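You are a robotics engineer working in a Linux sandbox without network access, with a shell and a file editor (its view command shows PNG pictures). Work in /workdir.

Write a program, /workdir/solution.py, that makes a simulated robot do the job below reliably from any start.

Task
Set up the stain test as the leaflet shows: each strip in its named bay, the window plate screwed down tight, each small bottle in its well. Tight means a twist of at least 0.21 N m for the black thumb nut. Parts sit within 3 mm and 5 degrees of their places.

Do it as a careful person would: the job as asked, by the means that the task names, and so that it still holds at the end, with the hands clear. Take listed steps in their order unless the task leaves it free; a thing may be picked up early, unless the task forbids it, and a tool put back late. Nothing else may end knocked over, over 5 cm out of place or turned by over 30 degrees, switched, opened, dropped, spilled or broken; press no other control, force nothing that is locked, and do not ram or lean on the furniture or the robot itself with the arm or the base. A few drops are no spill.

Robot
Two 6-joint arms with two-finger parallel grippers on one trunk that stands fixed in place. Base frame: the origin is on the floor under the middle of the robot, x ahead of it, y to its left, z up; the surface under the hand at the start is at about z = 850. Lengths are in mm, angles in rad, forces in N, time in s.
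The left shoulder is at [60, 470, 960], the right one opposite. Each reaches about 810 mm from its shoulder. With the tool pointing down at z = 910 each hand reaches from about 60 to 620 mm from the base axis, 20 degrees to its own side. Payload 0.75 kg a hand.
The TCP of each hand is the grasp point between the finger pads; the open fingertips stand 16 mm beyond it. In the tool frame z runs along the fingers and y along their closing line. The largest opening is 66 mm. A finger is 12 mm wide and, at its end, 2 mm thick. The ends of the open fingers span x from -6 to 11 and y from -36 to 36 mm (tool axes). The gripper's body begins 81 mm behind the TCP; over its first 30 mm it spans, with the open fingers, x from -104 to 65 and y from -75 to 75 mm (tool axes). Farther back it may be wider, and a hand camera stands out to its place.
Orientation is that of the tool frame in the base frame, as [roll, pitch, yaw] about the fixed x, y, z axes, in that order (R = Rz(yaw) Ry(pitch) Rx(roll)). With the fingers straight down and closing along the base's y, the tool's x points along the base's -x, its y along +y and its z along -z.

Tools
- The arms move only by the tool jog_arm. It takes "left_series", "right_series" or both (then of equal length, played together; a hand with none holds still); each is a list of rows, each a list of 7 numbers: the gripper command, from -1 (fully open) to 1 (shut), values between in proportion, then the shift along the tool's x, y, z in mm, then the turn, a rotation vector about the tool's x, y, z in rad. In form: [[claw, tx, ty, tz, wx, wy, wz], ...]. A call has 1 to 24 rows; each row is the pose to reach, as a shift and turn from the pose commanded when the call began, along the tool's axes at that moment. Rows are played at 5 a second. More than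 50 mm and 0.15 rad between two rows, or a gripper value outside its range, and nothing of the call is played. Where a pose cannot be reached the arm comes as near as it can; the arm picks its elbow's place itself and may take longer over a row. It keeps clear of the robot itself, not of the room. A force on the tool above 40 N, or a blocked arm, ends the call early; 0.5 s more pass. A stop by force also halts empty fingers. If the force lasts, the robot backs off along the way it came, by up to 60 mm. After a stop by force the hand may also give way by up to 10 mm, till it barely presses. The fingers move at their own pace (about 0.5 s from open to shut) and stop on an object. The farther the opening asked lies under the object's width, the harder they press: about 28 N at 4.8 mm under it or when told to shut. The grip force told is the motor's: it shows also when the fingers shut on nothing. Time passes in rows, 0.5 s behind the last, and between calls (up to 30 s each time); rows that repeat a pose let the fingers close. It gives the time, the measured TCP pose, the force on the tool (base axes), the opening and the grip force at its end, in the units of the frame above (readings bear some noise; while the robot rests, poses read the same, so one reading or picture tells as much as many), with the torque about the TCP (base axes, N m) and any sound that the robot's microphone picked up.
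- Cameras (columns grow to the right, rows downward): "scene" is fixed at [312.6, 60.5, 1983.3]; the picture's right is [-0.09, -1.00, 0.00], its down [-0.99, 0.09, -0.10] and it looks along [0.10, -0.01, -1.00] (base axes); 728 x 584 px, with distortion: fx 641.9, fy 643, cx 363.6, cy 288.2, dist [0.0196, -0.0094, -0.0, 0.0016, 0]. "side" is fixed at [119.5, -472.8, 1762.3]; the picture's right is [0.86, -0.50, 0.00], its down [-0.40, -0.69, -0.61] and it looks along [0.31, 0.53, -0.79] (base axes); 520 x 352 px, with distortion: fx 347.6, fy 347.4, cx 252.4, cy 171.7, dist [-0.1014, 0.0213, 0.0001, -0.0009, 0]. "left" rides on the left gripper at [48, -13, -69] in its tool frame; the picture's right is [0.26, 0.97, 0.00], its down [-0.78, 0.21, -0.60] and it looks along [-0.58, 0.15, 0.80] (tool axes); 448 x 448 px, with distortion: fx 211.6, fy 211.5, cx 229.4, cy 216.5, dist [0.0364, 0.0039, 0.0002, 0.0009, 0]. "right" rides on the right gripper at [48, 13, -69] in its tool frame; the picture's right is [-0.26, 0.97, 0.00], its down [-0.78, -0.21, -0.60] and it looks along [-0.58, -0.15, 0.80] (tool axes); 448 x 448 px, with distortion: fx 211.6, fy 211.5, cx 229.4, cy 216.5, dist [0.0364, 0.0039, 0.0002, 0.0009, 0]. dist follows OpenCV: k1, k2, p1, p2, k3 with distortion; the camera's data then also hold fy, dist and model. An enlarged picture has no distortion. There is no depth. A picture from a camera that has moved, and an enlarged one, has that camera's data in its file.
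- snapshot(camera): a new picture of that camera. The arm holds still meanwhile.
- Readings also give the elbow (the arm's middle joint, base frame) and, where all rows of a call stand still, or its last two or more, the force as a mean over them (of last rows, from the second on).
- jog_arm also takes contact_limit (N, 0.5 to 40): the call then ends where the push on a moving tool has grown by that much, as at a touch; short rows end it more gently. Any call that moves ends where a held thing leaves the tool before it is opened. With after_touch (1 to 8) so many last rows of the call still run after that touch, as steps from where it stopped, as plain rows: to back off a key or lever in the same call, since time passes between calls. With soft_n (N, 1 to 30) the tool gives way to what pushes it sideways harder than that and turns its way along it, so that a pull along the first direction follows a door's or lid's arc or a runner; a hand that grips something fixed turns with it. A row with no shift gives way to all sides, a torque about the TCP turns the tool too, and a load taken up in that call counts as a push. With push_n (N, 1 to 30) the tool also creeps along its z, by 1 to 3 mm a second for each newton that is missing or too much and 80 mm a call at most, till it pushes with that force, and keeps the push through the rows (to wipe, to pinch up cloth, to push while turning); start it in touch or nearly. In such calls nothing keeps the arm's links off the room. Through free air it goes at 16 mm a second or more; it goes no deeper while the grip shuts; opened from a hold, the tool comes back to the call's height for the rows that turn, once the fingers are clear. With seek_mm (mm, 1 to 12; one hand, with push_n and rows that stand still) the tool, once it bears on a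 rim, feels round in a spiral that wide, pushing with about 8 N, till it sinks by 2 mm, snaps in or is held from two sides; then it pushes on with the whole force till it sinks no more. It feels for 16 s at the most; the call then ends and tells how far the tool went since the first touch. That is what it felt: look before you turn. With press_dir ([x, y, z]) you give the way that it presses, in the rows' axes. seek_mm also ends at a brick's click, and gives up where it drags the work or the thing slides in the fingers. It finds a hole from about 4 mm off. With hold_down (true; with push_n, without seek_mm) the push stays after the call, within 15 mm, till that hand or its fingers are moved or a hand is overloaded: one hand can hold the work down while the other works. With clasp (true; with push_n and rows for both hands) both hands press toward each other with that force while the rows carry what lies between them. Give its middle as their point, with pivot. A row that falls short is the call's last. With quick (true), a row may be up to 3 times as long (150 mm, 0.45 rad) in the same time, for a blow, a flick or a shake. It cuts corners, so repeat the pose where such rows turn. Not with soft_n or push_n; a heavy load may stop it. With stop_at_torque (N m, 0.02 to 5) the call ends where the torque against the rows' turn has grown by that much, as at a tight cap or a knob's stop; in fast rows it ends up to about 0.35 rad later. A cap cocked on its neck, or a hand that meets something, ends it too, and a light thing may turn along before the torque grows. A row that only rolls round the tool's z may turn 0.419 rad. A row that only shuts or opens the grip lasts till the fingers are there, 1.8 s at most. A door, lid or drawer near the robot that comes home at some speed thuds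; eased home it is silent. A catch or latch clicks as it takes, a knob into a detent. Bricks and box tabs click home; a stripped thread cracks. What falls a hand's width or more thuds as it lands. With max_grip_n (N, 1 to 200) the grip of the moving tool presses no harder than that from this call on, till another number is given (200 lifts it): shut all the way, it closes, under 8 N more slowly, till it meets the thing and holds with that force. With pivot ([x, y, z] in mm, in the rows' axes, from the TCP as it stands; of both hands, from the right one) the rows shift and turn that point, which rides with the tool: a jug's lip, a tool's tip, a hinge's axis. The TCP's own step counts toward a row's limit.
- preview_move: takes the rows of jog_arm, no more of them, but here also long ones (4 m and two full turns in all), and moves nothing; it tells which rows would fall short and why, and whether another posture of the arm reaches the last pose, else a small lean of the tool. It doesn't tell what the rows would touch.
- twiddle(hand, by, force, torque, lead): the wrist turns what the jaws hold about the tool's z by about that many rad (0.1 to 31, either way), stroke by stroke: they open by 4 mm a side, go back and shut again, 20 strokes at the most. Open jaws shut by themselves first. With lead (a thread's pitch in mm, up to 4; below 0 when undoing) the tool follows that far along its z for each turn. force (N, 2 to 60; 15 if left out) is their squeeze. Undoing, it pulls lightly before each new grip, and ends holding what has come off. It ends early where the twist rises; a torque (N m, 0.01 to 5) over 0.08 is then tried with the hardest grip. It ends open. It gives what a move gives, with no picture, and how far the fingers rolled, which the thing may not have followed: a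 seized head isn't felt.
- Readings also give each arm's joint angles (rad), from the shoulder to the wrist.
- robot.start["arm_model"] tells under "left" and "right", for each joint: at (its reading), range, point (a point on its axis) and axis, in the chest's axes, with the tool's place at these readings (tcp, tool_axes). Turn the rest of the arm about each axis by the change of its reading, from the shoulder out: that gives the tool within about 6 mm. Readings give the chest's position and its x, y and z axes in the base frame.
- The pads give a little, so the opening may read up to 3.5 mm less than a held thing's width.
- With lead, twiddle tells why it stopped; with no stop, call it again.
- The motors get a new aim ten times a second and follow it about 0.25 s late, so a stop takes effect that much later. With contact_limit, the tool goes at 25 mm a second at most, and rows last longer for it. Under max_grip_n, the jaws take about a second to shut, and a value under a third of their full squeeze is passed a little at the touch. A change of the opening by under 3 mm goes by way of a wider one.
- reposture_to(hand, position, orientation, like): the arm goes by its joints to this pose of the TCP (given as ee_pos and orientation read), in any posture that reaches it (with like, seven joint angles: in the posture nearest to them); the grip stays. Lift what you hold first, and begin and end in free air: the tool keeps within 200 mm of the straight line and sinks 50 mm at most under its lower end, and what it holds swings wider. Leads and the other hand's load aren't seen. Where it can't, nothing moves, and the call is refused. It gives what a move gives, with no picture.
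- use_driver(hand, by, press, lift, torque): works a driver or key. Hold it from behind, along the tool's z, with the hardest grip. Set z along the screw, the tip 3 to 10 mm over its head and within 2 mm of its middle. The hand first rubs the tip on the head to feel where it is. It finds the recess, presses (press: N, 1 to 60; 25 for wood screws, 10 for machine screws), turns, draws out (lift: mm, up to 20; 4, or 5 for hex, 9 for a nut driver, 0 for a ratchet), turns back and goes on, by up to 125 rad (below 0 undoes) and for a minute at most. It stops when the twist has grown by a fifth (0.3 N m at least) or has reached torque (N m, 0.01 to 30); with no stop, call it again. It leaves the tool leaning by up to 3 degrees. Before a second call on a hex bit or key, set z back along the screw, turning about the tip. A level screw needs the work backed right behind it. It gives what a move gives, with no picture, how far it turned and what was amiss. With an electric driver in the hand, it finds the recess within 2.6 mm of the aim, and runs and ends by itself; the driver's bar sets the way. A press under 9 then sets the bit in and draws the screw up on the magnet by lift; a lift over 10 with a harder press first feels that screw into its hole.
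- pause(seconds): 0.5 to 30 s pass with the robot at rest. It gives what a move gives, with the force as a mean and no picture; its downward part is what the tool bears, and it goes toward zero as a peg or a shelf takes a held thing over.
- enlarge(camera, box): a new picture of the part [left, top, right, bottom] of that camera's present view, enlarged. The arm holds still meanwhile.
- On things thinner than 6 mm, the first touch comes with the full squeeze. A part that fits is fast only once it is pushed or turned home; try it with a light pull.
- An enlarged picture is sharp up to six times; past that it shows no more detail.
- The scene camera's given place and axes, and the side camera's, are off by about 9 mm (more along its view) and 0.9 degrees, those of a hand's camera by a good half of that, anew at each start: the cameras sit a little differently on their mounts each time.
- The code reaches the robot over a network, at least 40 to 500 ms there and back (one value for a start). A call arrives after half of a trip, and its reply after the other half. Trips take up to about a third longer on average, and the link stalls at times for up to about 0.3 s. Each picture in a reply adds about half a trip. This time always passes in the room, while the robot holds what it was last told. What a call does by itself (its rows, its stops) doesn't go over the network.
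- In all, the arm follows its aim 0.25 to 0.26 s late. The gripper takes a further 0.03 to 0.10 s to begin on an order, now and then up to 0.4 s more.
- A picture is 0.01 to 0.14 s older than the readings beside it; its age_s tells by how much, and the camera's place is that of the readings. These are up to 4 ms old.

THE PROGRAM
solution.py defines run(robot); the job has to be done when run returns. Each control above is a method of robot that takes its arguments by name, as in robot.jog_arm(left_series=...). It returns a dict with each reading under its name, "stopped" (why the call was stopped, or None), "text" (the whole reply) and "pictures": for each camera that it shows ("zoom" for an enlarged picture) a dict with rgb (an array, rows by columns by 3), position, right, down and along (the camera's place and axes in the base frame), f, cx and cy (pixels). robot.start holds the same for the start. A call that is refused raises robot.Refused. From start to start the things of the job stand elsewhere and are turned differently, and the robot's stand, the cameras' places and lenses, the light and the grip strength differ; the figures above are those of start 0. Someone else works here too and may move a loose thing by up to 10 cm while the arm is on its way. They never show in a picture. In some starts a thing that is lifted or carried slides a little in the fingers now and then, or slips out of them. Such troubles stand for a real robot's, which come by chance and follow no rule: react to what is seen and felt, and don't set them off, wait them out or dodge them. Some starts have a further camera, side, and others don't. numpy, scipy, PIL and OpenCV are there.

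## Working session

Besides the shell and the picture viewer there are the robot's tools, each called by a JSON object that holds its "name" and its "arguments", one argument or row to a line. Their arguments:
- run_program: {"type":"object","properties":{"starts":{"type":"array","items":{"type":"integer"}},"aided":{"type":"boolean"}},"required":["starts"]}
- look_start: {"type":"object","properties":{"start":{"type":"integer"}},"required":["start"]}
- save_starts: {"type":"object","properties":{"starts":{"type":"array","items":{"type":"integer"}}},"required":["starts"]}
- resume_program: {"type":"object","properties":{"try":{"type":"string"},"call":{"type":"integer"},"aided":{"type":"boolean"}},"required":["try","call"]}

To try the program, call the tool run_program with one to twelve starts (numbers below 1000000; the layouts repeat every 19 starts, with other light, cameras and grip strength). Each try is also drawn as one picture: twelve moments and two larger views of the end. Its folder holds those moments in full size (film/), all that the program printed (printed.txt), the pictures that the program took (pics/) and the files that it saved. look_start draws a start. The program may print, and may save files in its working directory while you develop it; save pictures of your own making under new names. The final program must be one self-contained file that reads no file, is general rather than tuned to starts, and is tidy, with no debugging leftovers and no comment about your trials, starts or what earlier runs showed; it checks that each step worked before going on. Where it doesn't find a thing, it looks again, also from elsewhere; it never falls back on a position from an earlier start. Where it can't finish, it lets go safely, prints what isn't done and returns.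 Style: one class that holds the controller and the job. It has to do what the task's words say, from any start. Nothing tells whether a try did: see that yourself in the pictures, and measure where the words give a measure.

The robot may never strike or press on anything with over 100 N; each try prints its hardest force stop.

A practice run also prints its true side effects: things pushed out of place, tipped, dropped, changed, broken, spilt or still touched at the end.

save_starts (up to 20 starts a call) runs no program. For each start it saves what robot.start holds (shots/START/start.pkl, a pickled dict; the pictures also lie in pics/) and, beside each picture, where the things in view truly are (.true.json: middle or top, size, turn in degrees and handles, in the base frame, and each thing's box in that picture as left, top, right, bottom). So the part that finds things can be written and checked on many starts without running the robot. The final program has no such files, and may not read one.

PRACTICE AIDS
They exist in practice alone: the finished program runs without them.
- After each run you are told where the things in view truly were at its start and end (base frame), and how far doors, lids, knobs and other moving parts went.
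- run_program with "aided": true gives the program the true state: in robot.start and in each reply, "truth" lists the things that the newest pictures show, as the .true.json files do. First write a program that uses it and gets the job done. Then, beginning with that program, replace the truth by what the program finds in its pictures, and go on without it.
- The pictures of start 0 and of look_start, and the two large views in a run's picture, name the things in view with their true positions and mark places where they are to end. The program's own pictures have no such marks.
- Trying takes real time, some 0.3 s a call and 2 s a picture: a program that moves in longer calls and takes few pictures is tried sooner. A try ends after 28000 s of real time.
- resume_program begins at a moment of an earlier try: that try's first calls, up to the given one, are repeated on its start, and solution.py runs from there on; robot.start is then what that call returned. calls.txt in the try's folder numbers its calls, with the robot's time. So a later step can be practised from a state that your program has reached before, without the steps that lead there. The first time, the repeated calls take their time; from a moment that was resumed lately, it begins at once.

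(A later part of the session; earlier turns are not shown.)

```bash
cd /workdir; cat src/h1_move.py src/h3_plan.py
```

```text
    # ------------------------------------------------------------ moving

    def send(self, arm, aims, hold=1, **options):
        """Plays the tool's aims as rows. Tells whether a stop on torque ended them; other stops are setbacks."""
        rows, last = [], arm.aim
        for aim in aims:
            step = gap(last, aim)
            n = int(max(norm(step[:3]) / 48, norm(step[3:]) / 0.145)) + 1
            rows += [blend(last, aim, (i + 1) / n) for i in range(n)]
            last = aim
        rows += [last] * hold
        while rows:
            count = 24 if len(rows) <= 24 else 20
            part, rows = rows[:count], rows[count:]
            series = [np.r_[arm.grip, T[:3, 3], rot_log(T[:3, :3])].tolist() for T in inv(arm.aim) @ part]
            stopped = self.call("jog_arm", **{arm.hand + "_series": series}, **options)["stopped"]
            arm.aim = forward(arm.hand, self.joints(arm.hand)) if stopped else part[-1]
            if stopped and "stop_at_torque" in options and "torque" in stopped:
                return True
            if stopped:
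                raise Setback(f"the {arm.hand} arm was stopped: {stopped}")
        return False

    def anchor(self, arm):
        """Sets the arm's aim anew where it stands, so that the program and the robot agree on it."""
        aim = forward(arm.hand, np.maximum(self.joints(arm.hand) + arm.bias, JOINT_LOW - 0.1))
        self.call("reposture_to", hand=arm.hand, position=aim[:3, 3].tolist(),
                  orientation=Rotation.from_matrix(aim[:3, :3]).as_euler("xyz").tolist(),
                  like=list(self.reading[arm.hand + "_joint angles"]))
        arm.aim = aim

    def grip(self, arm, opening):
        arm.grip = grip_for(opening)
        self.send(arm, [], hold=2)

    def swing(self, arm, postures):
        """Goes by the joints through postures."""
        aims, last, q = [], inverse(arm.hand, arm.aim), self.joints(arm.hand)
        for posture in postures:
            goal = posture + arm.bias + BAND * np.sign(posture - q)
            n = int(np.abs((goal - last) * LEVERS).max() / 38) + 1
            aims += list(forward(arm.hand, np.linspace(last, goal, n + 1)[[*range(1, n + 1), n]]))
            last, q = goal, posture
        self.send(arm, aims)
        if np.abs(self.lead(arm) - arm.bias).max() > 0.08:
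            raise Setback(f"the {arm.hand} arm did not get where it was sent")

    def line(self, arm, *poses, step=8, push=0.0, drag=0.0, free=True, **options):
        """Goes straight through poses, each joint's aim leading it by its friction.

        With push it bears down with that force, and with drag it also pulls along its way with that force."""
        last = q = self.joints(arm.hand)
        lead, aims, start = arm.bias if push else self.lead(arm), [], self.tool(arm)
        for T in poses:
            d = gap(start, T)
            force = drag * np.r_[d[:2] / max(norm(d[:2]), 1), 0] - push * UP
            n = int(max(norm(d[:3]), 200 * norm(d[3:])) / step) + 1
            for goal in motor_angles(arm, np.array([blend(start, T, (i + 1) / n) for i in range(n)])):
                if leeway(goal).min() < -0.1:
                    raise Setback(f"the {arm.hand} arm can't reach that far")
                moves = np.abs(goal - last) > SLACK
                lead, last = np.where(moves, arm.bias + BAND * np.sign(goal - last), lead), np.where(moves, goal, last)
                if push:
                    lead[1], last = arm.bias[1] + BAND[1], goal
                aims.append(last + lead + jacobian(arm.hand, goal)[:3].T @ force / STIFFNESS)
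            start = T
        tight = self.send(arm, forward(arm.hand, np.array(aims)), **options)
        if free and not push:
            self.learn(arm, lead, last != q)
        return tight

    def learn(self, arm, expected, moved):
        """Corrects each joint's bias from where it came to rest in free air."""
        lead, at_edge = self.lead(arm), np.abs(expected - arm.bias) > 0.95 * BAND
        bias = arm.bias + 0.7 * np.where(at_edge & moved, lead - expected, 0)
        arm.bias = np.clip(np.clip(bias, lead - 1.3 * BAND - 0.002, lead + 1.3 * BAND + 0.002), -0.06, 0.06)

    def settle(self, arm, T, mm=1.0, deg=0.5, tries=3, step=10):
        """Goes straight to T and trims the joints till the tool is that near it."""
        bias = arm.bias
        self.line(arm, T, step=step)
        scale = np.array([mm, mm, max(mm, 2), max(deg, 1) * DEG, max(deg, 1) * DEG, deg * DEG])
        for _ in range(tries):
            q, miss = self.joints(arm.hand), gap(self.tool(arm), T) / scale
            if np.abs(miss).max() < 1:
                break
            J = jacobian(arm.hand, q) / scale[:, None]
            change = np.linalg.solve(J.T @ J + np.diag(1 / EASE ** 2), J.T @ miss)
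            moves, lead = np.abs(change) > SLACK, arm.bias + BAND * np.sign(change)
            self.send(arm, [forward(arm.hand, q + np.where(moves, change + lead, self.lead(arm)))])
            self.learn(arm, lead, moves)
            if self.tool(arm)[2, 3] > T[2, 3] + 9 and miss[2] * scale[2] < -9:
                arm.bias = bias
                raise Blocked(f"something holds up the {arm.hand} hand")

    def raised(self, arm, T, height):
        """The pose above T from which the shoulder alone brings the tool down to it."""
        q = motor_angles(arm, T)
        q[1] += height / jacobian(arm.hand, q)[2, 1]
        return true_tool(arm, q)

    def rise(self, arm, height=RISE):
        """Lifts the tool straight up, as far as the arm reaches."""
        T = self.tool(arm)
        up = shifted(T, height * UP)
        if leeway(motor_angles(arm, up)).min() < 0:
            up = self.raised(arm, T, height)
        lead = np.where(np.arange(6) == 1, arm.bias - BAND, self.lead(arm))
        self.send(arm, [forward(arm.hand, self.joints(arm.hand) + lead)])
        self.line(arm, up, step=12)

    def obstacles(self, arm, *but, margin=0.0):
        """What an arm has to keep clear of: shapes, poses and margins."""
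        other = next(a for a in self.arms if a is not arm)
        centres, radii = arm_balls(other, self.joints(other.hand)[None], self.tool(other)[None], OPENING)
        boxes = [((centres[0] - radii[:, None]).min(0), (centres[0] + radii[:, None]).max(0))]
        boxes += [(at - [80, 80, 200], at + [80, 80, 40]) for at in SHOULDER.values()]
        return ([(shape, pose, margin) for shape, pose in self.bench + [(block(*box), np.eye(4)) for box in boxes]]
                + [(t.shape, t.pose, margin + 3 * (t is self.rest or not (t.mounted or t is self.plank)))
                   for t in self.known(arm.load, *but)])

    def detours(self, start, goal):
        """Ways between two postures, as lists of postures between them, the shorter ones first."""
        def lifted(q, by, scatter=0.0):
            aside = scatter * self.random.normal(size=6) * [1, 0.5, 1, 1, 1, 1]
            return np.clip(q + by * np.array([0, -1.2, 0.5, 0, 0.7, 0]) + aside, JOINT_LOW + 0.05, JOINT_HIGH - 0.05)

        yield []
        for by in (0.08, 0.16, 0.26, 0.4, 0.6):
            yield from ([lifted((start + goal) / 2, by)], [lifted(start, by)], [lifted(goal, by)],
                        [lifted(start, by), lifted(goal, by)])
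        for by in np.linspace(0.1, 0.6, 80):
            yield [lifted(q, by * self.random.uniform(0.3, 1), by / 3) for q in (start, (start + goal) / 2, goal)]

    def travel(self, arm, goal):
        """Goes to a posture by a way on which the arm and its load keep their distance from everything."""
        self.anchor(arm)
        start, effects = self.joints(arm.hand), error_effects(arm, goal)[:3]
        doubt = 2 * np.sqrt(np.linalg.eigvalsh(effects @ arm.cov @ effects.T)[-1])
        obstacles = self.obstacles(arm, margin=max(0.0, doubt - 10))
        load = apply(arm.in_hand, arm.load.outline) if arm.load else np.zeros((0, 3))
        best, least = None, np.inf
        for between in self.detours(start, goal):
            way = [start, *between, goal]
            q = np.vstack([np.linspace(a, b, int(np.abs((b - a) * LEVERS).max() / 18) + 2)
                           for a, b in zip(way, way[1:])])
            centres, radii = arm_balls(arm, q, true_tool(arm, q), self.opening(arm), load)
            room = gaps(centres, radii, obstacles)
            wanted = np.minimum(22, np.min([room[i] + 0.25 * norm(centres - centres[i], axis=-1) for i in (0, -1)], 0))
            short = (wanted - room).max()
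            if short < least:
                best, least = way[1:], short
            if short < 2:
                break
        if least > 12:
            raise Setback(f"no clear way for the {arm.hand} arm")
        self.swing(arm, best)

    def park(self, arm):
        if np.abs(self.joints(arm.hand) - PARKED[arm.hand]).max() > 0.1:
            self.travel(arm, PARKED[arm.hand])

    # ------------------------------------------------------------ planning carries

    def spots(self, thing, near, rest=np.eye(4)):
        """Poses at which a thing can be set down for a while, at those places on the table that near picks."""
        cells = TABLE_GRID[::7, ::7][self.bare[::7, ::7] > thing.size[1] / 2 + 8]
        yaws = np.arange(0, 360, 30) if tilt_of(rest) else np.arange(24 // len(thing.variants)) * 15
        poses = [flat(x, y, TABLE, yaw * DEG) @ rest for x, y in cells[near(cells)] for yaw in yaws]
        poses = np.reshape(poses, (-1, 4, 4))
        points = thing.outline @ np.swapaxes(poses[:, :2, :3], 1, 2) + poses[:, None, :2, 3]
        room = ndimage.map_coordinates(self.bare, np.moveaxis((points - TABLE_GRID[0, 0]) / CELL, -1, 0), order=0)
        return list(poses[room.min(1) > 12])

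    def hand_over_spots(self, thing):
        """Where both arms may reach a thing: on the table, or for a strip also on the plate while that waits."""
        in_reach = lambda cells: np.max([norm(cells - at[:2], axis=1) for at in SHOULDER.values()], 0) < 760
        spots, plate = self.spots(thing, in_reach), self.plate.pose
        if thing.material in BAYS and not self.plate.mounted and tilt_of(plate) < 2 * DEG:
            spots += [plate @ flat(x, 0, self.plate.size[2]) for x in range(-75, 76, 15)]
        return spots

    def turning_spots(self, thing):
        """Open places well within an arm's reach, where a thing can be set down in any way that it can lie."""
        def open_and_handy(cells):
            room = np.minimum(ndimage.map_coordinates(self.bare, (cells - TABLE_GRID[0, 0]).T / CELL, order=0), 110)
            merits = [room - np.abs(norm(cells - at[:2], axis=1) - 440) / 2 for at in SHOULDER.values()]
            return np.concatenate([np.argsort(-merit)[:20:4] for merit in merits])

        return [spot for rest in thing.rests for spot in self.spots(thing, open_and_handy, rest)]

    def finger_room(self, thing, pose):
        """How wide the fingers open for a thing at a pose: on the plank there is little room."""
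        return min(OPENING, thing.width + (10 if apply(pose, thing.corners)[:, 2].min() > TABLE + 30 else 22))

    def plan(self, thing, ends):
        """The next carry of a thing toward one of the ends, or None.

        A hard carry is weighed against chains of carries in which the thing is handed over, or even turned over."""
        carry = self.first_carry(thing, ends, [], thing.spares[:0])
        if not carry or carry.total > EXTRA_CARRY + 2 + 3 * bool(self.holder(thing)):
            spots = self.hand_over_spots(thing)
            carry = self.first_carry(thing, ends, spots, thing.spares[:0])
            if not carry or carry.total > 4 * EXTRA_CARRY:
                carry = self.first_carry(thing, ends, spots + self.turning_spots(thing), thing.spares)
        return carry

    def first_carry(self, thing, ends, spots, spares):
        """The first carry of the cheapest chain to one of the ends, with stops at spots, or None.

        The room round a spot is worked out only once the spot is part of the cheapest chain."""
        holder, rolls = self.holder(thing), thing.rolls
        grasps, grasp_costs = np.r_[thing.grasps, spares], np.r_[thing.grasp_costs, np.full(len(spares), 2.5)]
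        if holder:
            grasps, grasp_costs, rolls = np.r_[grasps, [inv(holder.in_hand)]], np.r_[grasp_costs, 0], rolls[:0]
        starts = [thing.pose @ motion(np.r_[0, 0, 15 * abs(roll), roll, 0, 0], 12 * UP) for roll in rolls]
        poses, ways = starts + ends + spots, thing.variants[:, None] @ grasps
        nodes = np.split(np.arange(len(poses)), np.cumsum([len(starts), len(ends)]))
        costs = np.array([[work_strain(arm, pose @ ways) + grasp_costs / 2 for arm in self.arms] for pose in poses])
        costs[nodes[0]] += (rolls[:, None, None, None] / (7 * DEG)) ** 2
        costs[nodes[1]] *= 1.5
        costs += USUAL_CROWDING
        obstacles, checked = [self.obstacles(arm, thing) for arm in self.arms], set()
        unchecked = set(nodes[0]) | {nodes[1][0]}
        while unchecked:
            for node, i in product(unchecked, range(2)):
                at, possible = thing.pose if node < len(starts) else poses[node], np.isfinite(costs[node, i])
                if possible.any():
                    cost = crowding(self.arms[i], poses[node] @ ways[possible], self.finger_room(thing, at),
                                    obstacles[i] + [(thing.shape, at, 0)], leave=thing.leave + 3 * bool(holder))
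                    costs[node, i][possible] += cost - USUAL_CROWDING
            checked |= unchecked
            best = costs.min(2).reshape(len(poses), -1)
            paid = best[nodes[0]].min(0, initial=np.inf)
            if holder:
                paid[(HANDS.index(holder.hand) + 1) * len(grasps) - 1] = 0
            total, carries = cheapest_chain(best, paid, nodes[1], nodes[2])
            unchecked = {node for _, node in carries} - checked if np.isfinite(total) else set()
        if not np.isfinite(total):
            return None
        (way, end), (i, g) = carries[0], divmod(carries[0][0], len(grasps))
        variant = lambda node: thing.variants[costs[node, i, :, g].argmin()]
        carry = Record(arm=self.arms[i], grasp=grasps[g], target=poses[end] @ variant(end), last=len(carries) == 1,
                       total=total, count=len(carries))
        if not holder:
            start = best[nodes[0], way].argmin()
            carry.pose, carry.tool = thing.pose @ variant(start), poses[start] @ variant(start) @ grasps[g]
        return carry

    def plan_drag(self, thing, way):
        """The arm, and the tool's pose on top of a thing, with which it is best slid along a way."""
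        tip = apply(thing.pose, thing.centre)
        tip[2] = floor_under(tip[None], [thing])[0]
        T = np.array([flat(*tip, yaw * DEG) @ grasp(lean * DEG, 0, 0)
                      for yaw, lean in product(range(0, 360, 15), range(0, 46, 5))])
        costs = np.zeros((2, len(T)))
        for (arm, cost), shift in product(zip(self.arms, costs), way[np.linspace(0, len(way) - 1, 6).astype(int)]):
            poses, possible = shifted(T, shift), np.isfinite(cost)
            if possible.any():
                room = crowding(arm, poses[possible], 0, self.obstacles(arm, thing), leave=thing.leave)
                cost[possible] = np.maximum(cost[possible], work_strain(arm, poses[possible]) + room)
        if not np.isfinite(costs.min()):
            raise Blocked(f"no arm can slide the {thing.name}")
        return self.arms[costs.min(1).argmin()], T[costs.min(0).argmin()]
```

```bash
cd /workdir; cat src/h4_carry.py src/h6_job.py
```

```text
    # ------------------------------------------------------------ taking and placing

    def back_off(self, thing):
        """How far the empty hand comes in along its fingers, so as to start clear of the thing."""
        return max(BACK_OFF, thing.size[2] - 65)

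    def see_target(self, arm, thing):
        """Looks from the hand at the thing that it is about to take."""
        heading = {10: 10, 24: 0.1}.get(len(thing.variants), 2) if tilt_of(thing.pose) < 20 * DEG else 3
        if not self.observe(arm, self.hand_view(arm), thing, spread([3, 3, 0.3], [0.2, 0.2, heading])):
            thing.doubtful = True
            raise Setback(f"the {thing.name} is not where it was")

    def take(self, thing, carry):
        """Goes to a thing, looks, grips and lifts it. Tells whether it has it; if not, the carry needs a new plan."""
        arm, thing.pose = carry.arm, carry.pose
        G, opening = inv(thing.pose) @ carry.tool, self.finger_room(thing, thing.pose)
        arm.grip = grip_for(opening)
        self.travel(arm, motor_angles(arm, standoff(arm, carry.tool, self.back_off(thing))))
        for lift, trims in ((RISE, 2), (0, 0)):
            self.see_target(arm, thing)
            T = (thing.pose @ G)[None]
            cost = work_strain(arm, T) + crowding(arm, T, opening, self.obstacles(arm, thing), leave=thing.leave + 2)
            if not np.isfinite(cost[0]) or norm((T[0] - carry.tool)[:3, 3]) > 20:
                return False
            self.settle(arm, shifted(T[0], lift * UP), mm=2.5, deg=1.5, tries=trims, step=20 if lift else 10)
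        self.see_target(arm, thing)
        self.settle(arm, thing.pose @ G, mm=1.5, deg=0.8, tries=2)
        if thing is self.plate:
            self.note_rest()
        self.grip(arm, 0)
        width = np.ptp(thing.corners @ carry.grasp[:3, 1])
        if not -4 < self.opening(arm) - (width if width < OPENING else thing.web) < 3:
            thing.doubtful = True
            raise Setback(f"the fingers did not close on the {thing.name}")
        planned = inv(carry.grasp)
        left_by_pads = gap(planned, inv(self.tool(arm)) @ thing.pose) * [1, 0, 1, 0, 1, 0]
        arm.load, arm.in_hand = thing, motion(left_by_pads, planned[:3, 3]) @ planned
        lifted = lambda: (apply(self.pose_of(thing), thing.corners) - apply(thing.pose, thing.corners))[:, 2].min()
        for _ in range(2):
            if lifted() < RISE - 5:
                self.rise(arm, RISE + 10 - max(0, lifted()))
                self.see_load(arm, self.hand_view(arm))
        return True

    def release(self, arm):
        """Lets go of the load and lifts the hand off it."""
        thing = arm.load
        self.send(arm, [forward(arm.hand, self.joints(arm.hand) + arm.bias)])
        thing.pose, arm.load, self.in_order = self.pose_of(thing), None, True
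        self.grip(arm, self.finger_room(thing, thing.pose))
        T = self.tool(arm)
        self.rise(arm)
        self.line(arm, standoff(arm, T, self.back_off(thing)), step=20)

    def hover(self, arm, target):
        """Brings the load above target, and looks before the last stretch whether it has slid in the fingers."""
        self.travel(arm, motor_angles(arm, standoff(arm, target @ inv(arm.in_hand), self.back_off(arm.load) - 20)))
        self.see_load(arm, self.hand_view(arm))
        self.settle(arm, shifted(target @ inv(arm.in_hand), (RISE - 5) * UP), mm=2, deg=1, tries=1)

    def set_down(self, arm, target):
        """Sets the load down on a level surface for a while."""
        thing = arm.load
        self.hover(arm, target)
        view = self.hand_view(arm)
        self.see_load(arm, view)
        on_plate = apply(target, thing.corners)[:, 2].min() > TABLE + 5 and thing is not self.plate
        self.observe(arm, view, self.plate if on_plate else self.plank, STANDING)
        T = target @ inv(arm.in_hand)
        self.settle(arm, self.raised(arm, T, 10), mm=2, deg=1, tries=2)
        self.line(arm, T, push=2.5, step=3, hold=2)
        self.release(arm)
        thing.pose = motion(gap(target, thing.pose) * [1, 1, 0, 0, 0, 1], target[:3, 3]) @ target

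    def misfit(self, thing, pose):
        """How far a thing's base is from its place on the plank: sideways, and upward at its highest corner."""
        local = inv(self.plank.pose @ thing.place) @ pose
        base = thing.corners[thing.corners[:, 2] < 7] * [1, 1, 0]
        return norm(local[:2, 3]), apply(local, base)[:, 2].max()

    def seat_strip(self, arm, target, x, y):
        """Dips one corner of a strip into its bay, slides it into the bay's corner and lays it flat."""
        dipped = motion(np.r_[0, 0, 0, -4 * y, 2 * x, 0] * DEG, np.array([50.0 * x, 25 * y, 0]))
        at = lambda inward, lean=np.eye(4): target @ flat(inward * x, inward * y, 0) @ lean @ inv(arm.in_hand)
        self.settle(arm, self.raised(arm, at(-2.5, dipped), 11), deg=0.4)
        self.line(arm, at(-2.5, dipped), push=2, step=3)
        self.line(arm, at(3, dipped), push=2.5, drag=1, step=1.5, hold=0)
        self.line(arm, at(3), at(1), push=2.5, step=1.5, hold=0)
        self.line(arm, at(0), push=5, step=1.5, hold=2)

    def lower_into(self, arm, target, depth):
        """Lowers the load by depth past the edge that guides it to target, circling where it lands on that edge.

        Each new attempt begins farther aside. Tells whether the load went past the edge."""
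        T, attempt = target @ inv(arm.in_hand), arm.load.attempts % 7
        entry = shifted(T, -1.7 * np.sqrt(attempt) * rot_z(2.4 * (attempt - 1))[:, 0] + depth * UP)
        self.settle(arm, self.raised(arm, entry, 7), mm=0.7, deg=0.25, tries=4)
        for radius in (0, 1.5, 3):
            circle = [shifted(entry, radius * rot_z(i * np.pi / 4)[:, 0]) for i in range(11 if radius else 1)]
            self.line(arm, *circle, push=2.5, drag=0.4 * radius, step=2, hold=2)
            if self.tool(arm)[2, 3] < entry[2, 3] - 3:
                self.line(arm, T, push=2.5, step=4, hold=2)
                return True
        return False

    def shuffle(self, arm, target):
        """Slides the load to and fro across target, bearing down, so that it drops off any ledge."""
        T = target @ inv(arm.in_hand)
        strokes = [shifted(T, 2.5 * side * rot_z(a * DEG)[:, 0]) for a in (45, -45, 0, 90) for side in (1, -1)]
        self.line(arm, *strokes, T, push=3, drag=1.3, step=2, hold=0)
        self.line(arm, T, push=3, hold=2)

    def mount(self, arm, target):
        """Puts the load in its place on the plank, lets go and checks that it sits there."""
        thing, turn = arm.load, inv(self.plank.pose) @ target
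        self.hover(arm, target)
        view = self.see_plank(arm)
        if view.sight < 50 and thing is self.plate:
            self.settle(arm, shifted(self.tool(arm), -40 * self.plank.pose[:3, 0]), tries=0)
            view = self.see_plank(arm)
            self.settle(arm, shifted(self.tool(arm), 40 * self.plank.pose[:3, 0]), tries=0)
            view = self.see_plank(arm)
        for _ in range(4):
            self.see_load(arm, view)
            target = self.plank.pose @ turn
            if thing.material in BAYS:
                self.seat_strip(arm, target, *((1, 1), (-1, -1), (1, -1), (-1, 1))[thing.attempts % 4])
            elif self.lower_into(arm, target, thing.ledges[0] - thing.let_fall) and thing is self.plate:
                self.shuffle(arm, target)
            self.see_load(arm, self.see_plank(arm))
            aside, above = self.misfit(thing, self.pose_of(thing))
            if aside < 5 and above < 0.47 * thing.ledges[0]:
                break
            thing.attempts += 1
            self.rise(arm, thing.ledges[0] + 12)
            view = self.see_plank(arm)
        else:
            raise Setback(f"the {thing.name} does not go into its place")
        self.release(arm)
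        self.check_seat(arm, thing)

    def seated(self, thing, pose):
        """A thing's pose in its place on the plank, turned as in pose."""
        place = self.plank.pose @ thing.place
        return place @ flat(0, 0, 0, yaw_of(inv(place) @ pose))

    def note_seat(self, thing, pose):
        """Takes pose for a thing's, and notes whether it sits in its place there."""
        aside, above = self.misfit(thing, pose) if thing.place is not None else (np.inf, np.inf)
        thing.mounted = aside < 6 and above < max(2.5, 0.4 * thing.ledges[-1]) and tilt_of(pose) < 8 * DEG
        thing.pose = self.seated(thing, pose) if thing.mounted else pose

    def judge_seat(self, thing, views):
        """Judges whether a thing sits in its place or is caught on a ledge, by the edges that stay in sight."""
        shape, others = upper_part(thing.shape, min(thing.ledges[0] + 1, thing.size[2] / 2)), self.backdrop(thing)
        seat, best, most = self.seated(thing, thing.pose), None, 0.5
        guesses = [(seat, 0.6, 0)] + [(seat @ lift, 0.6, 0.06) for lift in caught_poses(thing)] + [(seat, 5, 0.14)]
        for pose, mm, handicap in guesses:
            found = fit(views, [(shape, pose)], others, pose[:3, 3], spread([mm, mm, mm / 2], [mm / 3, mm / 3, mm]), 1)
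            if found.share - handicap > most:
                best, most = found.D @ pose, found.share - handicap
        if best is not None:
            self.note_seat(thing, best)
        return best is not None

    def check_seat(self, arm, thing):
        """Looks whether a thing that was let go sits in its place; if it seems not to, also from two other sides."""
        views = [self.see_plank(arm)]
        if not self.judge_seat(thing, views) or not thing.mounted:
            thing.attempts += 1
            self.park(arm)
            if not self.judge_seat(thing, views + self.look_round(apply(thing.pose, thing.centre))):
                thing.doubtful = True
                raise Setback(f"the {thing.name} is not seen in its place")

    def carry(self, thing, ends):
        """Takes a thing, unless a hand has it, and gives the carry that brings it nearer to one of the ends."""
        for _ in range(4):
            carry = self.plan(thing, ends)
            if carry is None:
                raise Blocked(f"no arm can carry the {thing.name}")
            if self.holder(thing):
                return carry
            for arm in self.arms:
                if arm is not carry.arm:
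                    self.park(arm)
            self.take(thing, carry)
        raise Setback(f"the {thing.name} could not be taken")

    def bring(self, thing):
        """Brings a thing to its place on the plank, or the plate rest back to where it stood."""
        for _ in range(12):
            if not self.holder(thing):
                self.clear_hands()
                self.survey()
            if thing.mounted:
                return
            ends = [shifted(self.plank.pose @ thing.place, thing.let_fall * UP)]
            try:
                carry = self.carry(thing, ends)
            except Blocked:
                self.recover()
                self.make_room(thing, ends)
                continue
            if carry.last and thing is not self.rest:
                self.mount(carry.arm, carry.target)
            else:
                self.set_down(carry.arm, carry.target)
        raise Setback(f"the {thing.name} does not sit in its place")

    def let_down(self, arm):
        """Lowers a load straight onto whatever is under it, and lets go."""
        if thing := arm.load:
            height = heights_over(thing, self.pose_of(thing), self.known(thing)).min()
            with suppress(Setback):
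                self.line(arm, shifted(self.tool(arm), -max(height, 0) * UP), push=2.5, step=6, hold=2)
            thing.doubtful = True
            if arm.load:
                self.release(arm)

    def clear_hands(self):
        """Sets down whatever a hand holds: near by on the table, where it came from, or else right under the hand."""
        for arm in self.arms:
            if arm.load:
                spots = self.spots(arm.load, lambda cells: norm(cells - self.tool(arm)[:2, 3], axis=1) < 250)
                if carry := self.plan(arm.load, [arm.load.pose] + spots[::len(spots) // 200 + 1]):
                    self.set_down(arm, carry.target)
                self.let_down(arm)

    def drag_clear(self, thing):
        """Slides a strip or a nut under the shut fingertips out of a narrow place on the table."""
        slides = thing.material in (*BAYS, "black") and apply(thing.pose, thing.corners)[:, 2].min() < TABLE + 9
        way = way_out(thing, self.backdrop(thing), self.bare) if slides else None
        if way is None:
            raise Blocked(f"there is no way to slide the {thing.name}")
        self.note_rest()
        arm, T = self.plan_drag(thing, way)
        arm.grip, press = grip_for(0), inv(thing.pose) @ T
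        self.travel(arm, motor_angles(arm, standoff(arm, T)))
        self.see_target(arm, thing)
        T, thing.doubtful = thing.pose @ press, True
        self.settle(arm, self.raised(arm, T, 12), mm=2, deg=1, tries=2)
        self.line(arm, T, push=7, step=3, hold=2)
        self.line(arm, *(shifted(T, shift) for shift in way[::-4][::-1]), push=7, drag=3.5, step=6, hold=3)
        thing.pose, thing.leave = shifted(thing.pose, way[-1]), 0.0
        self.rise(arm)
        self.grip(arm, OPENING)

    def move_neighbour(self, thing, ends):
        """Takes away a neighbour that keeps the hands from a thing."""
        away = lambda other: norm((other.pose - thing.pose)[:2, 3])
        for other in sorted(self.known(thing, self.plank, self.rest, self.plate), key=away):
            if not other.mounted and away(other) < 190:
                pose, other.pose = other.pose, None
                helps, other.pose = self.plan(thing, ends), pose
                if helps:
                    spots = self.spots(other, lambda cells: norm(cells - thing.pose[:2, 3], axis=1) > 190)
                    spots.sort(key=lambda spot: norm((spot - pose)[:2, 3]))
                    carry = self.carry(other, spots[:1200 // len(other.variants)])
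                    return self.set_down(carry.arm, carry.target)
        raise Blocked(f"no neighbour is in the way of the {thing.name}")

    def make_room(self, thing, ends):
        """Helps with a thing that no arm can take or carry on: by moving it or a neighbour, or by narrower margins."""
        if not self.holder(thing):
            with suppress(Blocked):
                return self.drag_clear(thing)
            with suppress(Blocked):
                return self.move_neighbour(thing, ends)
        if thing.leave == 9:
            self.clear_hands()
            thing.doubtful = True
        thing.leave = min(thing.leave + 3, 9)
    # ------------------------------------------------------------ the job

    def get_ready(self):
        """Lifts the hands out of the way, finds the things and learns the arms' errors."""
        if self.plank.pose is None:
            for arm in self.arms:
                self.anchor(arm)
                self.swing(arm, [np.r_[self.joints(arm.hand)[0], PARKED[arm.hand][1:]], PARKED[arm.hand]])
        self.survey()
        for arm in self.arms:
            if not arm.calibrated:
                self.calibrate(arm)

    def bring_nut(self):
        """Sets a loose nut on the nearest free stud."""
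        nuts = [nut for nut in self.nuts if self.holder(nut)]
        if not nuts:
            self.clear_hands()
            self.survey()
            nuts = [nut for nut in self.nuts if not nut.mounted]
        taken = [nut.place[1, 3] for nut in self.nuts if nut.mounted]
        places = [flat(0, y, STUD_TOP - NUT_DROP) for y in (STUD_Y, -STUD_Y) if y not in taken]
        way = lambda pair: norm((self.pose_of(pair[0]) - self.plank.pose @ pair[1])[:2, 3])
        for nut, place in sorted(product(nuts, places), key=way)[:1]:
            nut.place, nut.turns, nut.tight = place, 0.0, False
            self.bring(nut)

    def steps_left(self):
        """What is still to do, in the leaflet's order: the words for each step and the call that does it."""
        def place(things):
            return [(f"the {t.name} is not in its place", partial(self.bring, t)) for t in things if not t.mounted]

        return ([("the hands are not calibrated", self.get_ready)] * (not all(arm.calibrated for arm in self.arms))
                + place([*self.strips, self.plate])
                + [("a thumb nut is not on its stud", self.bring_nut) for nut in self.nuts if not nut.mounted]
                + [("the window plate is not screwed down tight", self.tighten)] * (not self.screwed_down)
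                + place([*self.bottles, self.rest]))

    def recover(self):
        """Takes stock after a setback, and lifts the hands away from the work."""
        with suppress(Setback):
            self.call("pause", seconds=1.0)
        for arm in self.arms:
            if np.abs(self.joints(arm.hand) - PARKED[arm.hand]).max() > 0.1 and self.plank.pose is not None:
                self.anchor(arm)
                if not arm.load and arm.grip > 0.9:
                    self.grip(arm, self.opening(arm) + 12)
                self.rise(arm)

    def withdraw(self):
        """Sets down whatever a hand still holds, and parks the arms."""
        steps = [self.clear_hands] + [partial(step, arm) for step in (self.let_down, self.park) for arm in self.arms]
        for step in steps:
            with suppress(Exception):
                step()

    def do_job(self):
        """Works through the steps. Whatever goes wrong in one, the hands are lifted clear and it is begun again."""
        setbacks = Counter()
        while steps := self.steps_left():
            words, step = steps[0]
            try:
                step()
            except Exception as setback:
                setbacks[words] += 1
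                with suppress(Exception):
                    self.recover()
                if setbacks[words] > 7 or self.reading["time"] > PATIENCE:
                    print(f"Giving up: {setback}.")
                    break
                print(f"Trying again: {setback}.")
        self.withdraw()
        print("\n".join(f"Not done: {words}." for words, _ in steps) or "The stain test is set up.")


def run(robot):
    StainTest(robot).do_job()
```

```bash
cd /workdir; cat src/h5_screw.py src/z_wrap.py; cat mk.sh e.py
```

```text
    # ------------------------------------------------------------ screwing

    def plan_strokes(self, nut):
        """The arm, the grasp and the first and last heading for the best clockwise strokes on a nut."""
        headings = -np.arange(40) * FLAT / 4
        T = np.array([flat(*nut.pose[:3, 3], heading) for heading in headings])[:, None] @ nut.grasps
        best, least = None, np.inf
        for arm in self.arms:
            cost, q = strain(arm, T), motor_angles(arm, T)
            possible = np.isfinite(cost)
            if not possible.any():
                continue
            cost[possible] += crowding(arm, T[possible], NUT_OPENING, self.obstacles(arm, nut), lifts=[0])
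            effort = np.abs(np.roll(q, -1, 0) - q) / (FLAT / 4)
            cost = np.where(effort.max(-1) < 3, cost + 2 * effort[..., :5].max(-1), np.inf)
            for first, flats in product(range(40), range(1, 6)):
                total = cost[np.arange(first - 1, first + 4 * flats + 1) % 40].max(0) + 8 / flats
                if total.min() < least:
                    least = total.min()
                    best = Record(arm=arm, grasp=nut.grasps[total.argmin()], first=headings[first],
                                  last=headings[first] - flats * FLAT)
        if best is None:
            raise Setback("no arm can turn the thumb nut")
        return best

    def nip(self, arm, poses):
        """Turns the held nut on in small steps. It is tight once the twist is reached or forces the jaws apart."""
        narrowest, friction = self.opening(arm), 0.06 + 0.25 * (np.pi - tilt_of(poses[0]))
        for T in poses:
            self.line(arm, T, step=30, free=False)
            twist = self.reading[arm.hand + "_moment"][2] - friction
            narrowest = min(narrowest, self.opening(arm))
            if twist > TIGHT or (twist > TIGHT / 2 and self.opening(arm) > narrowest + 0.6):
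                return True
        return False

    def screw(self, nut, turns):
        """Screws a nut down, stroke by stroke, till it has made so many turns in all or is tight."""
        for arm in self.arms:
            self.park(arm)
        plan = self.plan_strokes(nut)
        arm, arm.grip = plan.arm, grip_for(NUT_OPENING)
        at = lambda heading: flat(*nut.pose[:3, 3], heading) @ plan.grasp
        arc = lambda a, b, step: [at(h) for h in np.linspace(a, b, int(abs(b - a) / step) + 2)[1:]]
        now = lambda near: near + wrap(yaw_of(self.tool(arm) @ inv(plan.grasp)) - near)
        on_flats = lambda: plan.first + 6 * DEG - (plan.first + 6 * DEG - yaw_of(nut.pose)) % FLAT
        self.travel(arm, motor_angles(arm, standoff(arm, at(on_flats()))))
        self.see_plank(arm)
        self.settle(arm, self.raised(arm, at(on_flats()), 20), mm=2, deg=1, tries=2)
        for stroke in range(150):
            start = on_flats()
            if stroke % 4 == 0:
                self.settle(arm, at(start), mm=1.5, deg=0.8)
                self.see_plank(arm)
                self.settle(arm, at(start), mm=1.5, deg=0.8)
            self.grip(arm, 0)
            if abs(self.opening(arm) - nut.width) > 3.5:
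                nut.mounted = nut.turns > 1
                raise Setback("the fingers did not close on the thumb nut")
            nut.tight = nut.tight and self.nip(arm, arc(start, start - 12 * DEG, 3.1 * DEG))
            way = arc(now(start), min(plan.last, now(start)), 0.14)
            if not nut.tight and self.line(arm, *way, step=30, free=False, stop_at_torque=0.25):
                reached = now((start + plan.last) / 2)
                nut.tight = self.nip(arm, arc(reached, max(reached - 24 * DEG, plan.last - 9 * DEG), 3.1 * DEG))
            end = now((start + plan.last) / 2)
            nut.turns += (start - end) / (2 * np.pi)
            height = max(PLATE_TOP, STUD_TOP - NUT_DROP - THREAD_PITCH * nut.turns)
            nut.pose = flat(*nut.pose[:2, 3], TABLE + height, end)
            self.grip(arm, NUT_OPENING)
            if nut.tight or nut.turns >= turns:
                break
            self.line(arm, *arc(end, on_flats(), 0.14), step=30)
        self.rise(arm)

    def tighten(self):
        """Runs one nut nearly down, so that the plate can't tip; then tightens both in turn till neither gives."""
        self.survey()
        if not all(nut.mounted for nut in self.nuts):
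            return
        if not any(nut.tight for nut in self.nuts) and self.nuts[0].turns < RUN_DOWN:
            self.screw(self.nuts[0], RUN_DOWN)
        for nut in self.nuts[::-1] * 4:
            before = nut.turns
            self.screw(nut, max(before + 1, RUN_DOWN + 2.5))
            if not nut.tight:
                raise Setback("a thumb nut does not get tight")
            if nut.turns - before < 0.07 and all(nut.tight for nut in self.nuts):
                self.screwed_down = True
                return
        raise Setback("the thumb nuts keep giving")

# ======== development only
import pickle,time,sys
np.set_printoptions(precision=1,suppress=True,linewidth=200)
def fmt(t): return np.r_[t[:3],t[3:]/DEG]
_fit=fit; LAST=[None]; SHARES=[]
def fit(views,bodies,others,centre,cov,tries=3):
    r=_fit(views,bodies,others,centre,cov,tries); LAST[0]=(r,views[0],[(s,r.D@p) for s,p in bodies],others,views[0].pose.copy()); SHARES.append('%.2f'%r.share); return r
class Dev(StainTest):
    n=0; truth={}; depth=0; cap=3000; alltruth=[]
    def say(s,*a): print('#%d t%.0f'%(s.n,s.reading['time']),' '*s.depth,*a)
    def call(s,name,**k):
        s.n+=1; held=[(a,a.load) for a in s.arms if a.load]
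        if s.n>s.cap or s.reading['time']>1.9*s.cap: raise SystemExit('call cap')
        try: r=super().call(name,**k)
        except Setback:
            for a,t in held:
                if not a.load: s.fell=s.tool(a)@a.in_hand; s.say('FELL',t.name,s.fell[:3,3]-np.r_[s.plank.pose[:2,3],850])
            raise
        if name=='snapshot' and k['camera']=='scene': s.alltruth=r.get('truth',[])
        for t in r.get('truth',[]): s.truth[t['name']+('%d'%(t['centre'][2]>900)+'LR'[int(t['centre'][1]<s.plank.pose[1,3])] if 'nut' in t['name'] and s.plank.pose is not None else '')]=t
        x=[l for l in r['text'].split('\n') if not l.startswith(('left_','right_','chest','time','taken','truth','stops so far')) and 'joints allow' not in l and 'of its own' not in l]
        if x: s.say('   |',' | '.join(x)[:250])
        return r
    def true(s,t):
        w=t.name.split(); w=w[0] if w[-1] in('strip','bottle') else 'window' if w[-1]=='plate' else w[-1]
        c=[x for k,x in s.truth.items() if w in k]
        if not c or 'stain test plank' not in s.truth: return ''
        if s.pose_of(t) is None: return ''
        p=s.pose_of(t); x=min(c,key=lambda x:norm(np.array(x['centre'])-p[:3,3])); P=s.truth['stain test plank']
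        return 'TRUE %s y%d t%d'%((np.array(x['centre'])-[*P['centre'][:2],850]).astype(int).tolist(),x['yaw'],x['tilt'])
    def snap(s,tag,k=1.3):
        r,v,B,O,pose=LAST[0]; keep=v.pose; v.pose=pose
        im=cv2.resize(v.rgb[...,::-1],None,fx=k,fy=k,interpolation=cv2.INTER_CUBIC); t0=time.process_time()
        e=outline_samples(v,B,O,250)
        if len(e.points):
            o,m,_,_=find_edges(v,e,np.eye(4),4)
            for p,oo,mm in zip(project(v,e.points)[0],o,m):
                cv2.circle(im,tuple(int(x) for x in np.round(((p+.5)*k-.5)*16)),18,(0,255,0) if abs(oo)<1.3 and mm>2 else (0,0,255),-1,cv2.LINE_AA,4)
        v.pose=keep; cv2.imwrite('d%03d_%s.jpg'%(s.n,tag.split()[0]),im)
    def res(s): r=LAST[0][0]; return '%s sh%.2f n%d'%(fmt(r.twist),r.share,r.count)
    def observe(s,arm,view,thing,cov):
        ok=super().observe(arm,view,thing,cov); s.say('see',thing.name[:7],s.res(),'' if ok else 'FAIL'); s.snap(thing.name); return ok
    def see_fingers(s,arm):
        super().see_fingers(arm); s.say('FINGERS',fmt(gap(arm.given_mount,arm.mount)),s.res())
    def see_load(s,arm,view):
        ok=super().see_load(arm,view); s.say('load',s.res(),'' if ok else 'FAIL'); s.snap('load'); return ok
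    def search(s,view,tint,thing,others):
        p=super().search(view,tint,thing,others)
        if p is None or thing.pose is None or norm((p-thing.pose)[:3,3])>3: s.say('search',thing.name[:7],None if p is None else (p[:3,3],round(yaw_of(p)/DEG),round(tilt_of(p)/DEG)),'sh%.2f'%LAST[0][0].share)
        return p
    def best_pose(s,thing,guesses,views,view,marks):
        t0=time.process_time(); sc,p=super().best_pose(thing,guesses,views,view,marks)
        s.say('INSPECT',thing.name,len(guesses),len(views),'sc%.2f ->'%sc,None if p is None else (apply(p,thing.centre)-np.r_[s.plank.pose[:2,3],850],round(yaw_of(p)/DEG),round(tilt_of(p)/DEG)),'%.1fs'%(time.process_time()-t0))
        slim=lambda v: v and Record(**{**vars(v),'smooth':None})
        pickle.dump(dict(poses=[t.pose for t in s.loose],mounted=[t.mounted for t in s.loose],plank=s.plank.pose,rest=s.rest.pose,bench=s.bench[0][1],bare=s.bare.astype(np.float16),before=slim(s.orderly_sight),earlier=getattr(thing,'orderly_pose',None),scene=slim(view),views=[slim(v) for v in views],marks=marks.astype(np.float16),idx=[t is thing for t in s.loose].index(True),truth=s.alltruth,at=apply(guesses[0],thing.centre),result=p,last=s.lastpose,fell=getattr(s,'fell',None)),open('case%04d.pkl'%s.n,'wb'))
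        return sc,p
    def track_down(s,thing,view,tint):
        s.say('TRACK',thing.name); s.dump('track'); s.lastpose=thing.pose
        try: super().track_down(thing,view,tint)
        finally: s.say('TRACKED',thing.name,thing.mounted,s.true(thing) if thing.pose is not None else None)
    def plan(s,thing,ends):
        t0=time.process_time(); c=super().plan(thing,ends)
        s.say('PLAN',thing.name,c and '%s n%d c%.1f lean %.0f off %.0f to %s'%(c.arm.hand+' WIN'*bool(abs(c.grasp[0,1])>.9 and thing is s.plate),c.count,c.total,(180-tilt_of(c.grasp)/DEG)*np.sign(c.grasp[0,2]),apply(c.grasp,[4.8,0,9])[0],c.target[:3,3]),'%.1fs'%(time.process_time()-t0))
        return c
    def settle(s,arm,T,**k):
        n=s.n; super().settle(arm,T,**k); s.say('settle',s.n-n,fmt(gap(s.tool(arm),T)),'bias',(arm.bias*1000).round().astype(int))
    def swing(s,arm,ps):
        try: super().swing(arm,ps)
        finally: s.say('swing',arm.hand,len(ps),'miss',(1000*(ps[-1]-s.joints(arm.hand))).round().astype(int))
    def nip(s,arm,poses):
        n=s.n; s.log=[]; r=super().nip(arm,poses); s.say('NIP',r,'lean %.0f'%(180-tilt_of(poses[0])/DEG),' '.join(s.log)); return r
    def line(s,arm,*p,**k):
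        r=super().line(arm,*p,**k)
        if k.get('free')==False:
            x='%.2f/%.1f'%(s.reading[arm.hand+'_moment'][2],s.opening(arm)); s.log=getattr(s,'log',[])+[x]
            if 'stop_at_torque' in k: s.say('stroke',r,x,fmt(gap(s.tool(arm),p[-1]))[[0,1,2,5]])
        return r
    def screw(s,nut,t):
        try: super().screw(nut,t)
        finally: s.say('SCREW','%.2f'%nut.turns,nut.tight,s.true(nut))
    def plan_strokes(s,nut):
        p=super().plan_strokes(nut); s.say('PLAN strokes',p.arm.hand,'lean %.0f arc %.0f'%(180-tilt_of(p.grasp)/DEG,(p.first-p.last)/DEG)); return p
    def grip(s,arm,o):
        super().grip(arm,o); s.say('grip',o,s.opening(arm),s.reading[arm.hand+'_grasp_force'])
    def misfit(s,t,pose):
        m=super().misfit(t,pose); s.say('MISFIT',t.name[:7],'%.1f %.1f'%m,s.true(t)); return m
    def judge_seat(s,t,views):
        SHARES.clear()
        try: return super().judge_seat(t,views)
        finally: s.say('SEAT',len(views),t.name,t.mounted,s.res(),' '.join(SHARES),s.true(t)); s.snap('seat')
    def plan_drag(s,t,way):
        p=super().plan_drag(t,way); s.say('DRAG',t.name,len(way),way[-1],'%s lean %.0f'%(p[0].hand,180-tilt_of(p[1])/DEG),'goal',t.pose[:3,3]+way[-1]-np.r_[s.plank.pose[:2,3],850]); return p
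    def move_neighbour(s,t,e): s.say('NEIGHBOUR',t.name); super().move_neighbour(t,e)
    def tighten(s):
        s.dump('tighten'); super().tighten()
    def recover(s):
        e=sys.exc_info()[1]
        if e is not None and not isinstance(e,Setback):
            import traceback; print('BUG Traceback',traceback.format_exc())
        super().recover()
    def survey(s):
        super().survey(); s.dump('survey')
    def dump(s,tag):
        pickle.dump({k:v for k,v in s.__dict__.items() if k not in('robot','reading','orderly_sight',)},open('s%03d.pkl'%s.n,'wb')); s.say('STATE',tag)
    @classmethod
    def resumed(c,robot,path):
        s=c.__new__(c); s.__dict__.update(pickle.load(open(path,'rb'))); s.robot,s.reading=robot,robot.start; return s
def run(robot):
    import contextlib,traceback
    with open('log.txt','w',buffering=1) as f, contextlib.redirect_stdout(f):
        err=''
        try: experiment(robot)
        except BaseException: err=traceback.format_exc(); print(err)
    print('\n'.join(err.split('\n')[-5:])[-300:])
class Butter(Dev):
    """Practice only: lets each thing fall once on its way, to try the recovery."""
    cap=900
    def do_job(s):
        s.rng=np.random.default_rng(int(abs(s.reading['left_ee_pos'][0]*10)+abs(s.reading['right_ee_pos'][1]*1000))); s.todo=list(s.loose); s.armed=False
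        s.screwed_down=True; s.given_up=[]; n=Counter()
        while steps:=[p for p in s.steps_left() if n[p[0]]<5]:
            try: steps[0][1]()
            except Setback as e:
                print('Trying again:',e); n[steps[0][0]]+=1
                if n[steps[0][0]]==5: print('Giving up:',steps[0][0])
                with suppress(Setback): s.recover()
        s.withdraw(); print('LEFT',[w for w,_ in s.steps_left()])
    def hover(s,arm,target):
        s.armed=any(arm.load is t for t in s.todo) and s.rng.random()<0.8
        try: super().hover(arm,target)
        finally: s.armed=False
    def send(s,arm,aims,hold=1,**k):
        if s.armed and arm.load and len(aims)>3:
            t=arm.load; s.armed=False; s.todo=[x for x in s.todo if x is not t]
            super().send(arm,aims[:int(s.rng.uniform(0.15,0.98)*len(aims))+1],hold=0)
            s.fell=s.pose_of(t); s.say('DROP',t.name,s.fell[:3,3]-np.r_[s.plank.pose[:2,3],850],round(tilt_of(s.pose_of(t))/DEG)); fell=s.fell
            s.robot.jog_arm(**{arm.hand+'_series':[[-1,0,0,0,0,0,0]]*2}); s.n+=1
            g=arm.grip; arm.grip=-1; arm.load=None; s.rise(arm,70); arm.load=t; arm.grip=g
            try: s.send(arm,[],hold=4)
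            finally: s.fell=fell
            return False
        return super().send(arm,aims,hold,**k)
class Gap(Dev):
    """Practice only: drops things into awkward places, to try the recovery."""
    cap=560
    def drop(s,t,end):
        for _ in range(4):
            s.survey()
            try:
                c=s.carry(t,[s.plank.pose@end])
                if not c.last: s.set_down(c.arm,c.target); continue
                arm=c.arm; T=c.target@inv(arm.in_hand); s.travel(arm,motor_angles(arm,T))
            except Setback as e:
                print('no drop',e); s.recover(); s.clear_hands(); return
            s.say('DROP',t.name,s.pose_of(t)[:3,3]-np.r_[s.plank.pose[:2,3],850]); arm.load=None; s.grip(arm,66); s.rise(arm,60); t.doubtful=True; return
    def steps_left(s):
        L=super().steps_left(); return [x for x in L if 'calib' in x[0] or 'strip' in x[0] or 'plate is not in' in x[0]]
    def bring(s,t):
        rng=np.random.default_rng(int(abs(s.robot.start['left_ee_pos'][0]*10)+abs(s.robot.start['right_ee_pos'][1]*1000)))
        if (t is s.strips[0] or t is s.plate) and not hasattr(t,'dropped'):
            t.dropped=True; u=rng.uniform(-1,1,6)[3*(t is s.plate):]
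            s.drop(t,flat(-104+5*u[0],(60 if t is s.plate else 90)*u[1],55,np.pi/2+u[2]*(3 if t is s.plate else 8)*DEG))
        super().bring(t)
class Nudge(Dev):
    """Practice only:  carries the rest away, to try putting it back."""
    cap=800; nudged=False
    def steps_left(s):
        L=Dev.steps_left(s); L=[x for x in L if 'calib' in x[0] or 'strip' in x[0] or 'plate is not in' in x[0] or 'rest' in x[0]]
        return L or ([] if s.nudged else [('nudge',s.nudge)])
    def nudge(s):
        s.clear_hands(); s.survey(); home=s.rest.pose; rng=np.random.default_rng(s.n)
        sp=s.spots(s.rest,lambda c:(norm(c-home[:2,3],axis=1)>50)&(norm(c-home[:2,3],axis=1)<260)); s.say('NUDGE',len(sp))
        sp=[sp[i] for i in rng.permutation(len(sp))[:3]]
        s.nudged=True
        c=s.carry(s.rest,sp); s.set_down(c.arm,c.target); s.survey(); s.say('NUDGED',s.rest.pose[:3,3],s.rest.mounted)
    def find_rest(s,v,t):
        super().find_rest(v,t); s.say('REST',s.rest.pose[:3,3],round(yaw_of(s.rest.pose)/DEG),s.rest.mounted)
cat src/[a-h]*.py src/z_wrap.py e.py > solution.py; python -m py_compile solution.py
def experiment(robot):
    Dev(robot).do_job()
```

```bash
cd /workdir; sh mk.sh; tail -3 solution.py
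```

```text
        super().find_rest(v,t); s.say('REST',s.rest.pose[:3,3],round(yaw_of(s.rest.pose)/DEG),s.rest.mounted)
def experiment(robot):
    Dev(robot).do_job()
```

{"name": "run_program", "arguments": {
  "starts": [1001,1003,1007],
  "aided": true
}}

```text
start 1001: the program ran to its end; ended at 1115 s after 669 calls; force stops 0; side effects: none; picture: runs/039_start1001/film.png
truly, at the start (base frame, mm): plastic test strip middle [581.0, 383.0, 862.0], turned -44.0 degrees; pine test strip middle [344.0, 423.0, 862.0], turned -72.0 degrees; composite test strip middle [322.0, 294.0, 862.0], turned -13.0 degrees; window plate middle [317.0, -71.0, 868.0], turned -100.0 degrees; small ketchup bottle middle [336.0, -407.0, 920.0], turned 157.0 degrees; small mustard bottle middle [315.0, -328.0, 920.0], turned 6.0 degrees; black thumb nut middle [465.0, -286.0, 859.0], turned 103.0 degrees; black thumb nut middle [509.0, -218.0, 859.0], turned -14.0 degrees; plate rest middle [317.0, -71.0, 857.0], turned -100.0 degrees; stain test plank middle [460.0, 40.0, 894.0], turned -90.0 degrees; stain test leaflet middle [656.0, 15.0, 983.0], turned -87.0 degrees
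truly, at the end (base frame, mm): plastic test strip middle [459.0, 115.0, 903.0], turned -90.0 degrees; pine test strip middle [458.0, 40.0, 903.0], turned 90.0 degrees; composite test strip middle [458.0, -35.0, 903.0], turned -90.0 degrees; window plate middle [458.0, 40.0, 920.0], turned -90.0 degrees; small ketchup bottle middle [478.0, 225.0, 961.0], turned -143.0 degrees; small mustard bottle middle [477.0, -146.0, 961.0], turned 5.0 degrees; black thumb nut middle [458.0, 165.0, 933.0], turned 147.0 degrees; black thumb nut middle [458.0, -85.0, 933.0], turned -93.0 degrees; plate rest middle [317.0, -70.0, 857.0], turned -100.0 degrees

start 1003: the program ran to its end; ended at 1242 s after 750 calls; force stops 0; side effects: none; picture: runs/039_start1003/film.png
truly, at the start (base frame, mm): plastic test strip middle [600.0, 331.0, 862.0], turned -26.0 degrees; pine test strip middle [334.0, 506.0, 862.0], turned 15.0 degrees; composite test strip middle [436.0, 424.0, 862.0], turned -17.0 degrees; window plate middle [313.0, 195.0, 868.0], turned -84.0 degrees; small ketchup bottle middle [538.0, -317.0, 920.0], turned 78.0 degrees; small mustard bottle middle [310.0, -148.0, 920.0], turned 139.0 degrees; black thumb nut middle [350.0, -228.0, 859.0], turned -93.0 degrees; black thumb nut middle [441.0, -249.0, 859.0], turned -126.0 degrees; plate rest middle [313.0, 195.0, 857.0], turned -84.0 degrees; stain test plank middle [460.0, 90.0, 894.0], turned -90.0 degrees; stain test leaflet middle [657.0, -21.0, 983.0], turned -90.0 degrees
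truly, at the end (base frame, mm): plastic test strip middle [456.0, 164.0, 903.0], turned -90.0 degrees; pine test strip middle [456.0, 89.0, 903.0], turned -89.0 degrees; composite test strip middle [456.0, 15.0, 903.0], turned -90.0 degrees; window plate middle [456.0, 89.0, 920.0], turned -90.0 degrees; small ketchup bottle middle [476.0, 274.0, 961.0], turned 153.0 degrees; small mustard bottle middle [476.0, -96.0, 961.0], turned 138.0 degrees; black thumb nut middle [456.0, 214.0, 933.0], turned -23.0 degrees; black thumb nut middle [457.0, -36.0, 933.0], turned -125.0 degrees; plate rest middle [313.0, 195.0, 857.0], turned -84.0 degrees

start 1007: the program ran to its end; ended at 1347 s after 758 calls; force stops 1, the hardest at 40 N; side effects: none; picture: runs/039_start1007/film.png
truly, at the start (base frame, mm): plastic test strip middle [580.0, 423.0, 862.0], turned -124.0 degrees; pine test strip middle [407.0, 451.0, 862.0], turned -84.0 degrees; composite test strip middle [389.0, 341.0, 862.0], turned 129.0 degrees; window plate middle [342.0, 66.0, 868.0], turned -83.0 degrees; small ketchup bottle middle [468.0, -279.0, 920.0], turned -45.0 degrees; small mustard bottle middle [354.0, -303.0, 920.0], turned -33.0 degrees; black thumb nut middle [388.0, -165.0, 859.0], turned 173.0 degrees; black thumb nut middle [632.0, -309.0, 859.0], turned -60.0 degrees; plate rest middle [342.0, 66.0, 857.0], turned -83.0 degrees; stain test plank middle [510.0, 40.0, 894.0], turned -90.0 degrees; stain test leaflet middle [711.0, 94.0, 983.0], turned -92.0 degrees
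truly, at the end (base frame, mm): plastic test strip middle [513.0, 116.0, 903.0], turned -89.0 degrees; pine test strip middle [514.0, 41.0, 903.0], turned 91.0 degrees; composite test strip middle [514.0, -34.0, 903.0], turned -89.0 degrees; window plate middle [513.0, 41.0, 920.0], turned -90.0 degrees; small ketchup bottle middle [531.0, 227.0, 961.0], turned 15.0 degrees; small mustard bottle middle [535.0, -143.0, 961.0], turned -33.0 degrees; black thumb nut middle [514.0, -84.0, 933.0], turned 168.0 degrees; black thumb nut middle [512.0, 166.0, 933.0], turned -48.0 degrees; plate rest middle [343.0, 66.0, 857.0], turned -83.0 degrees
```

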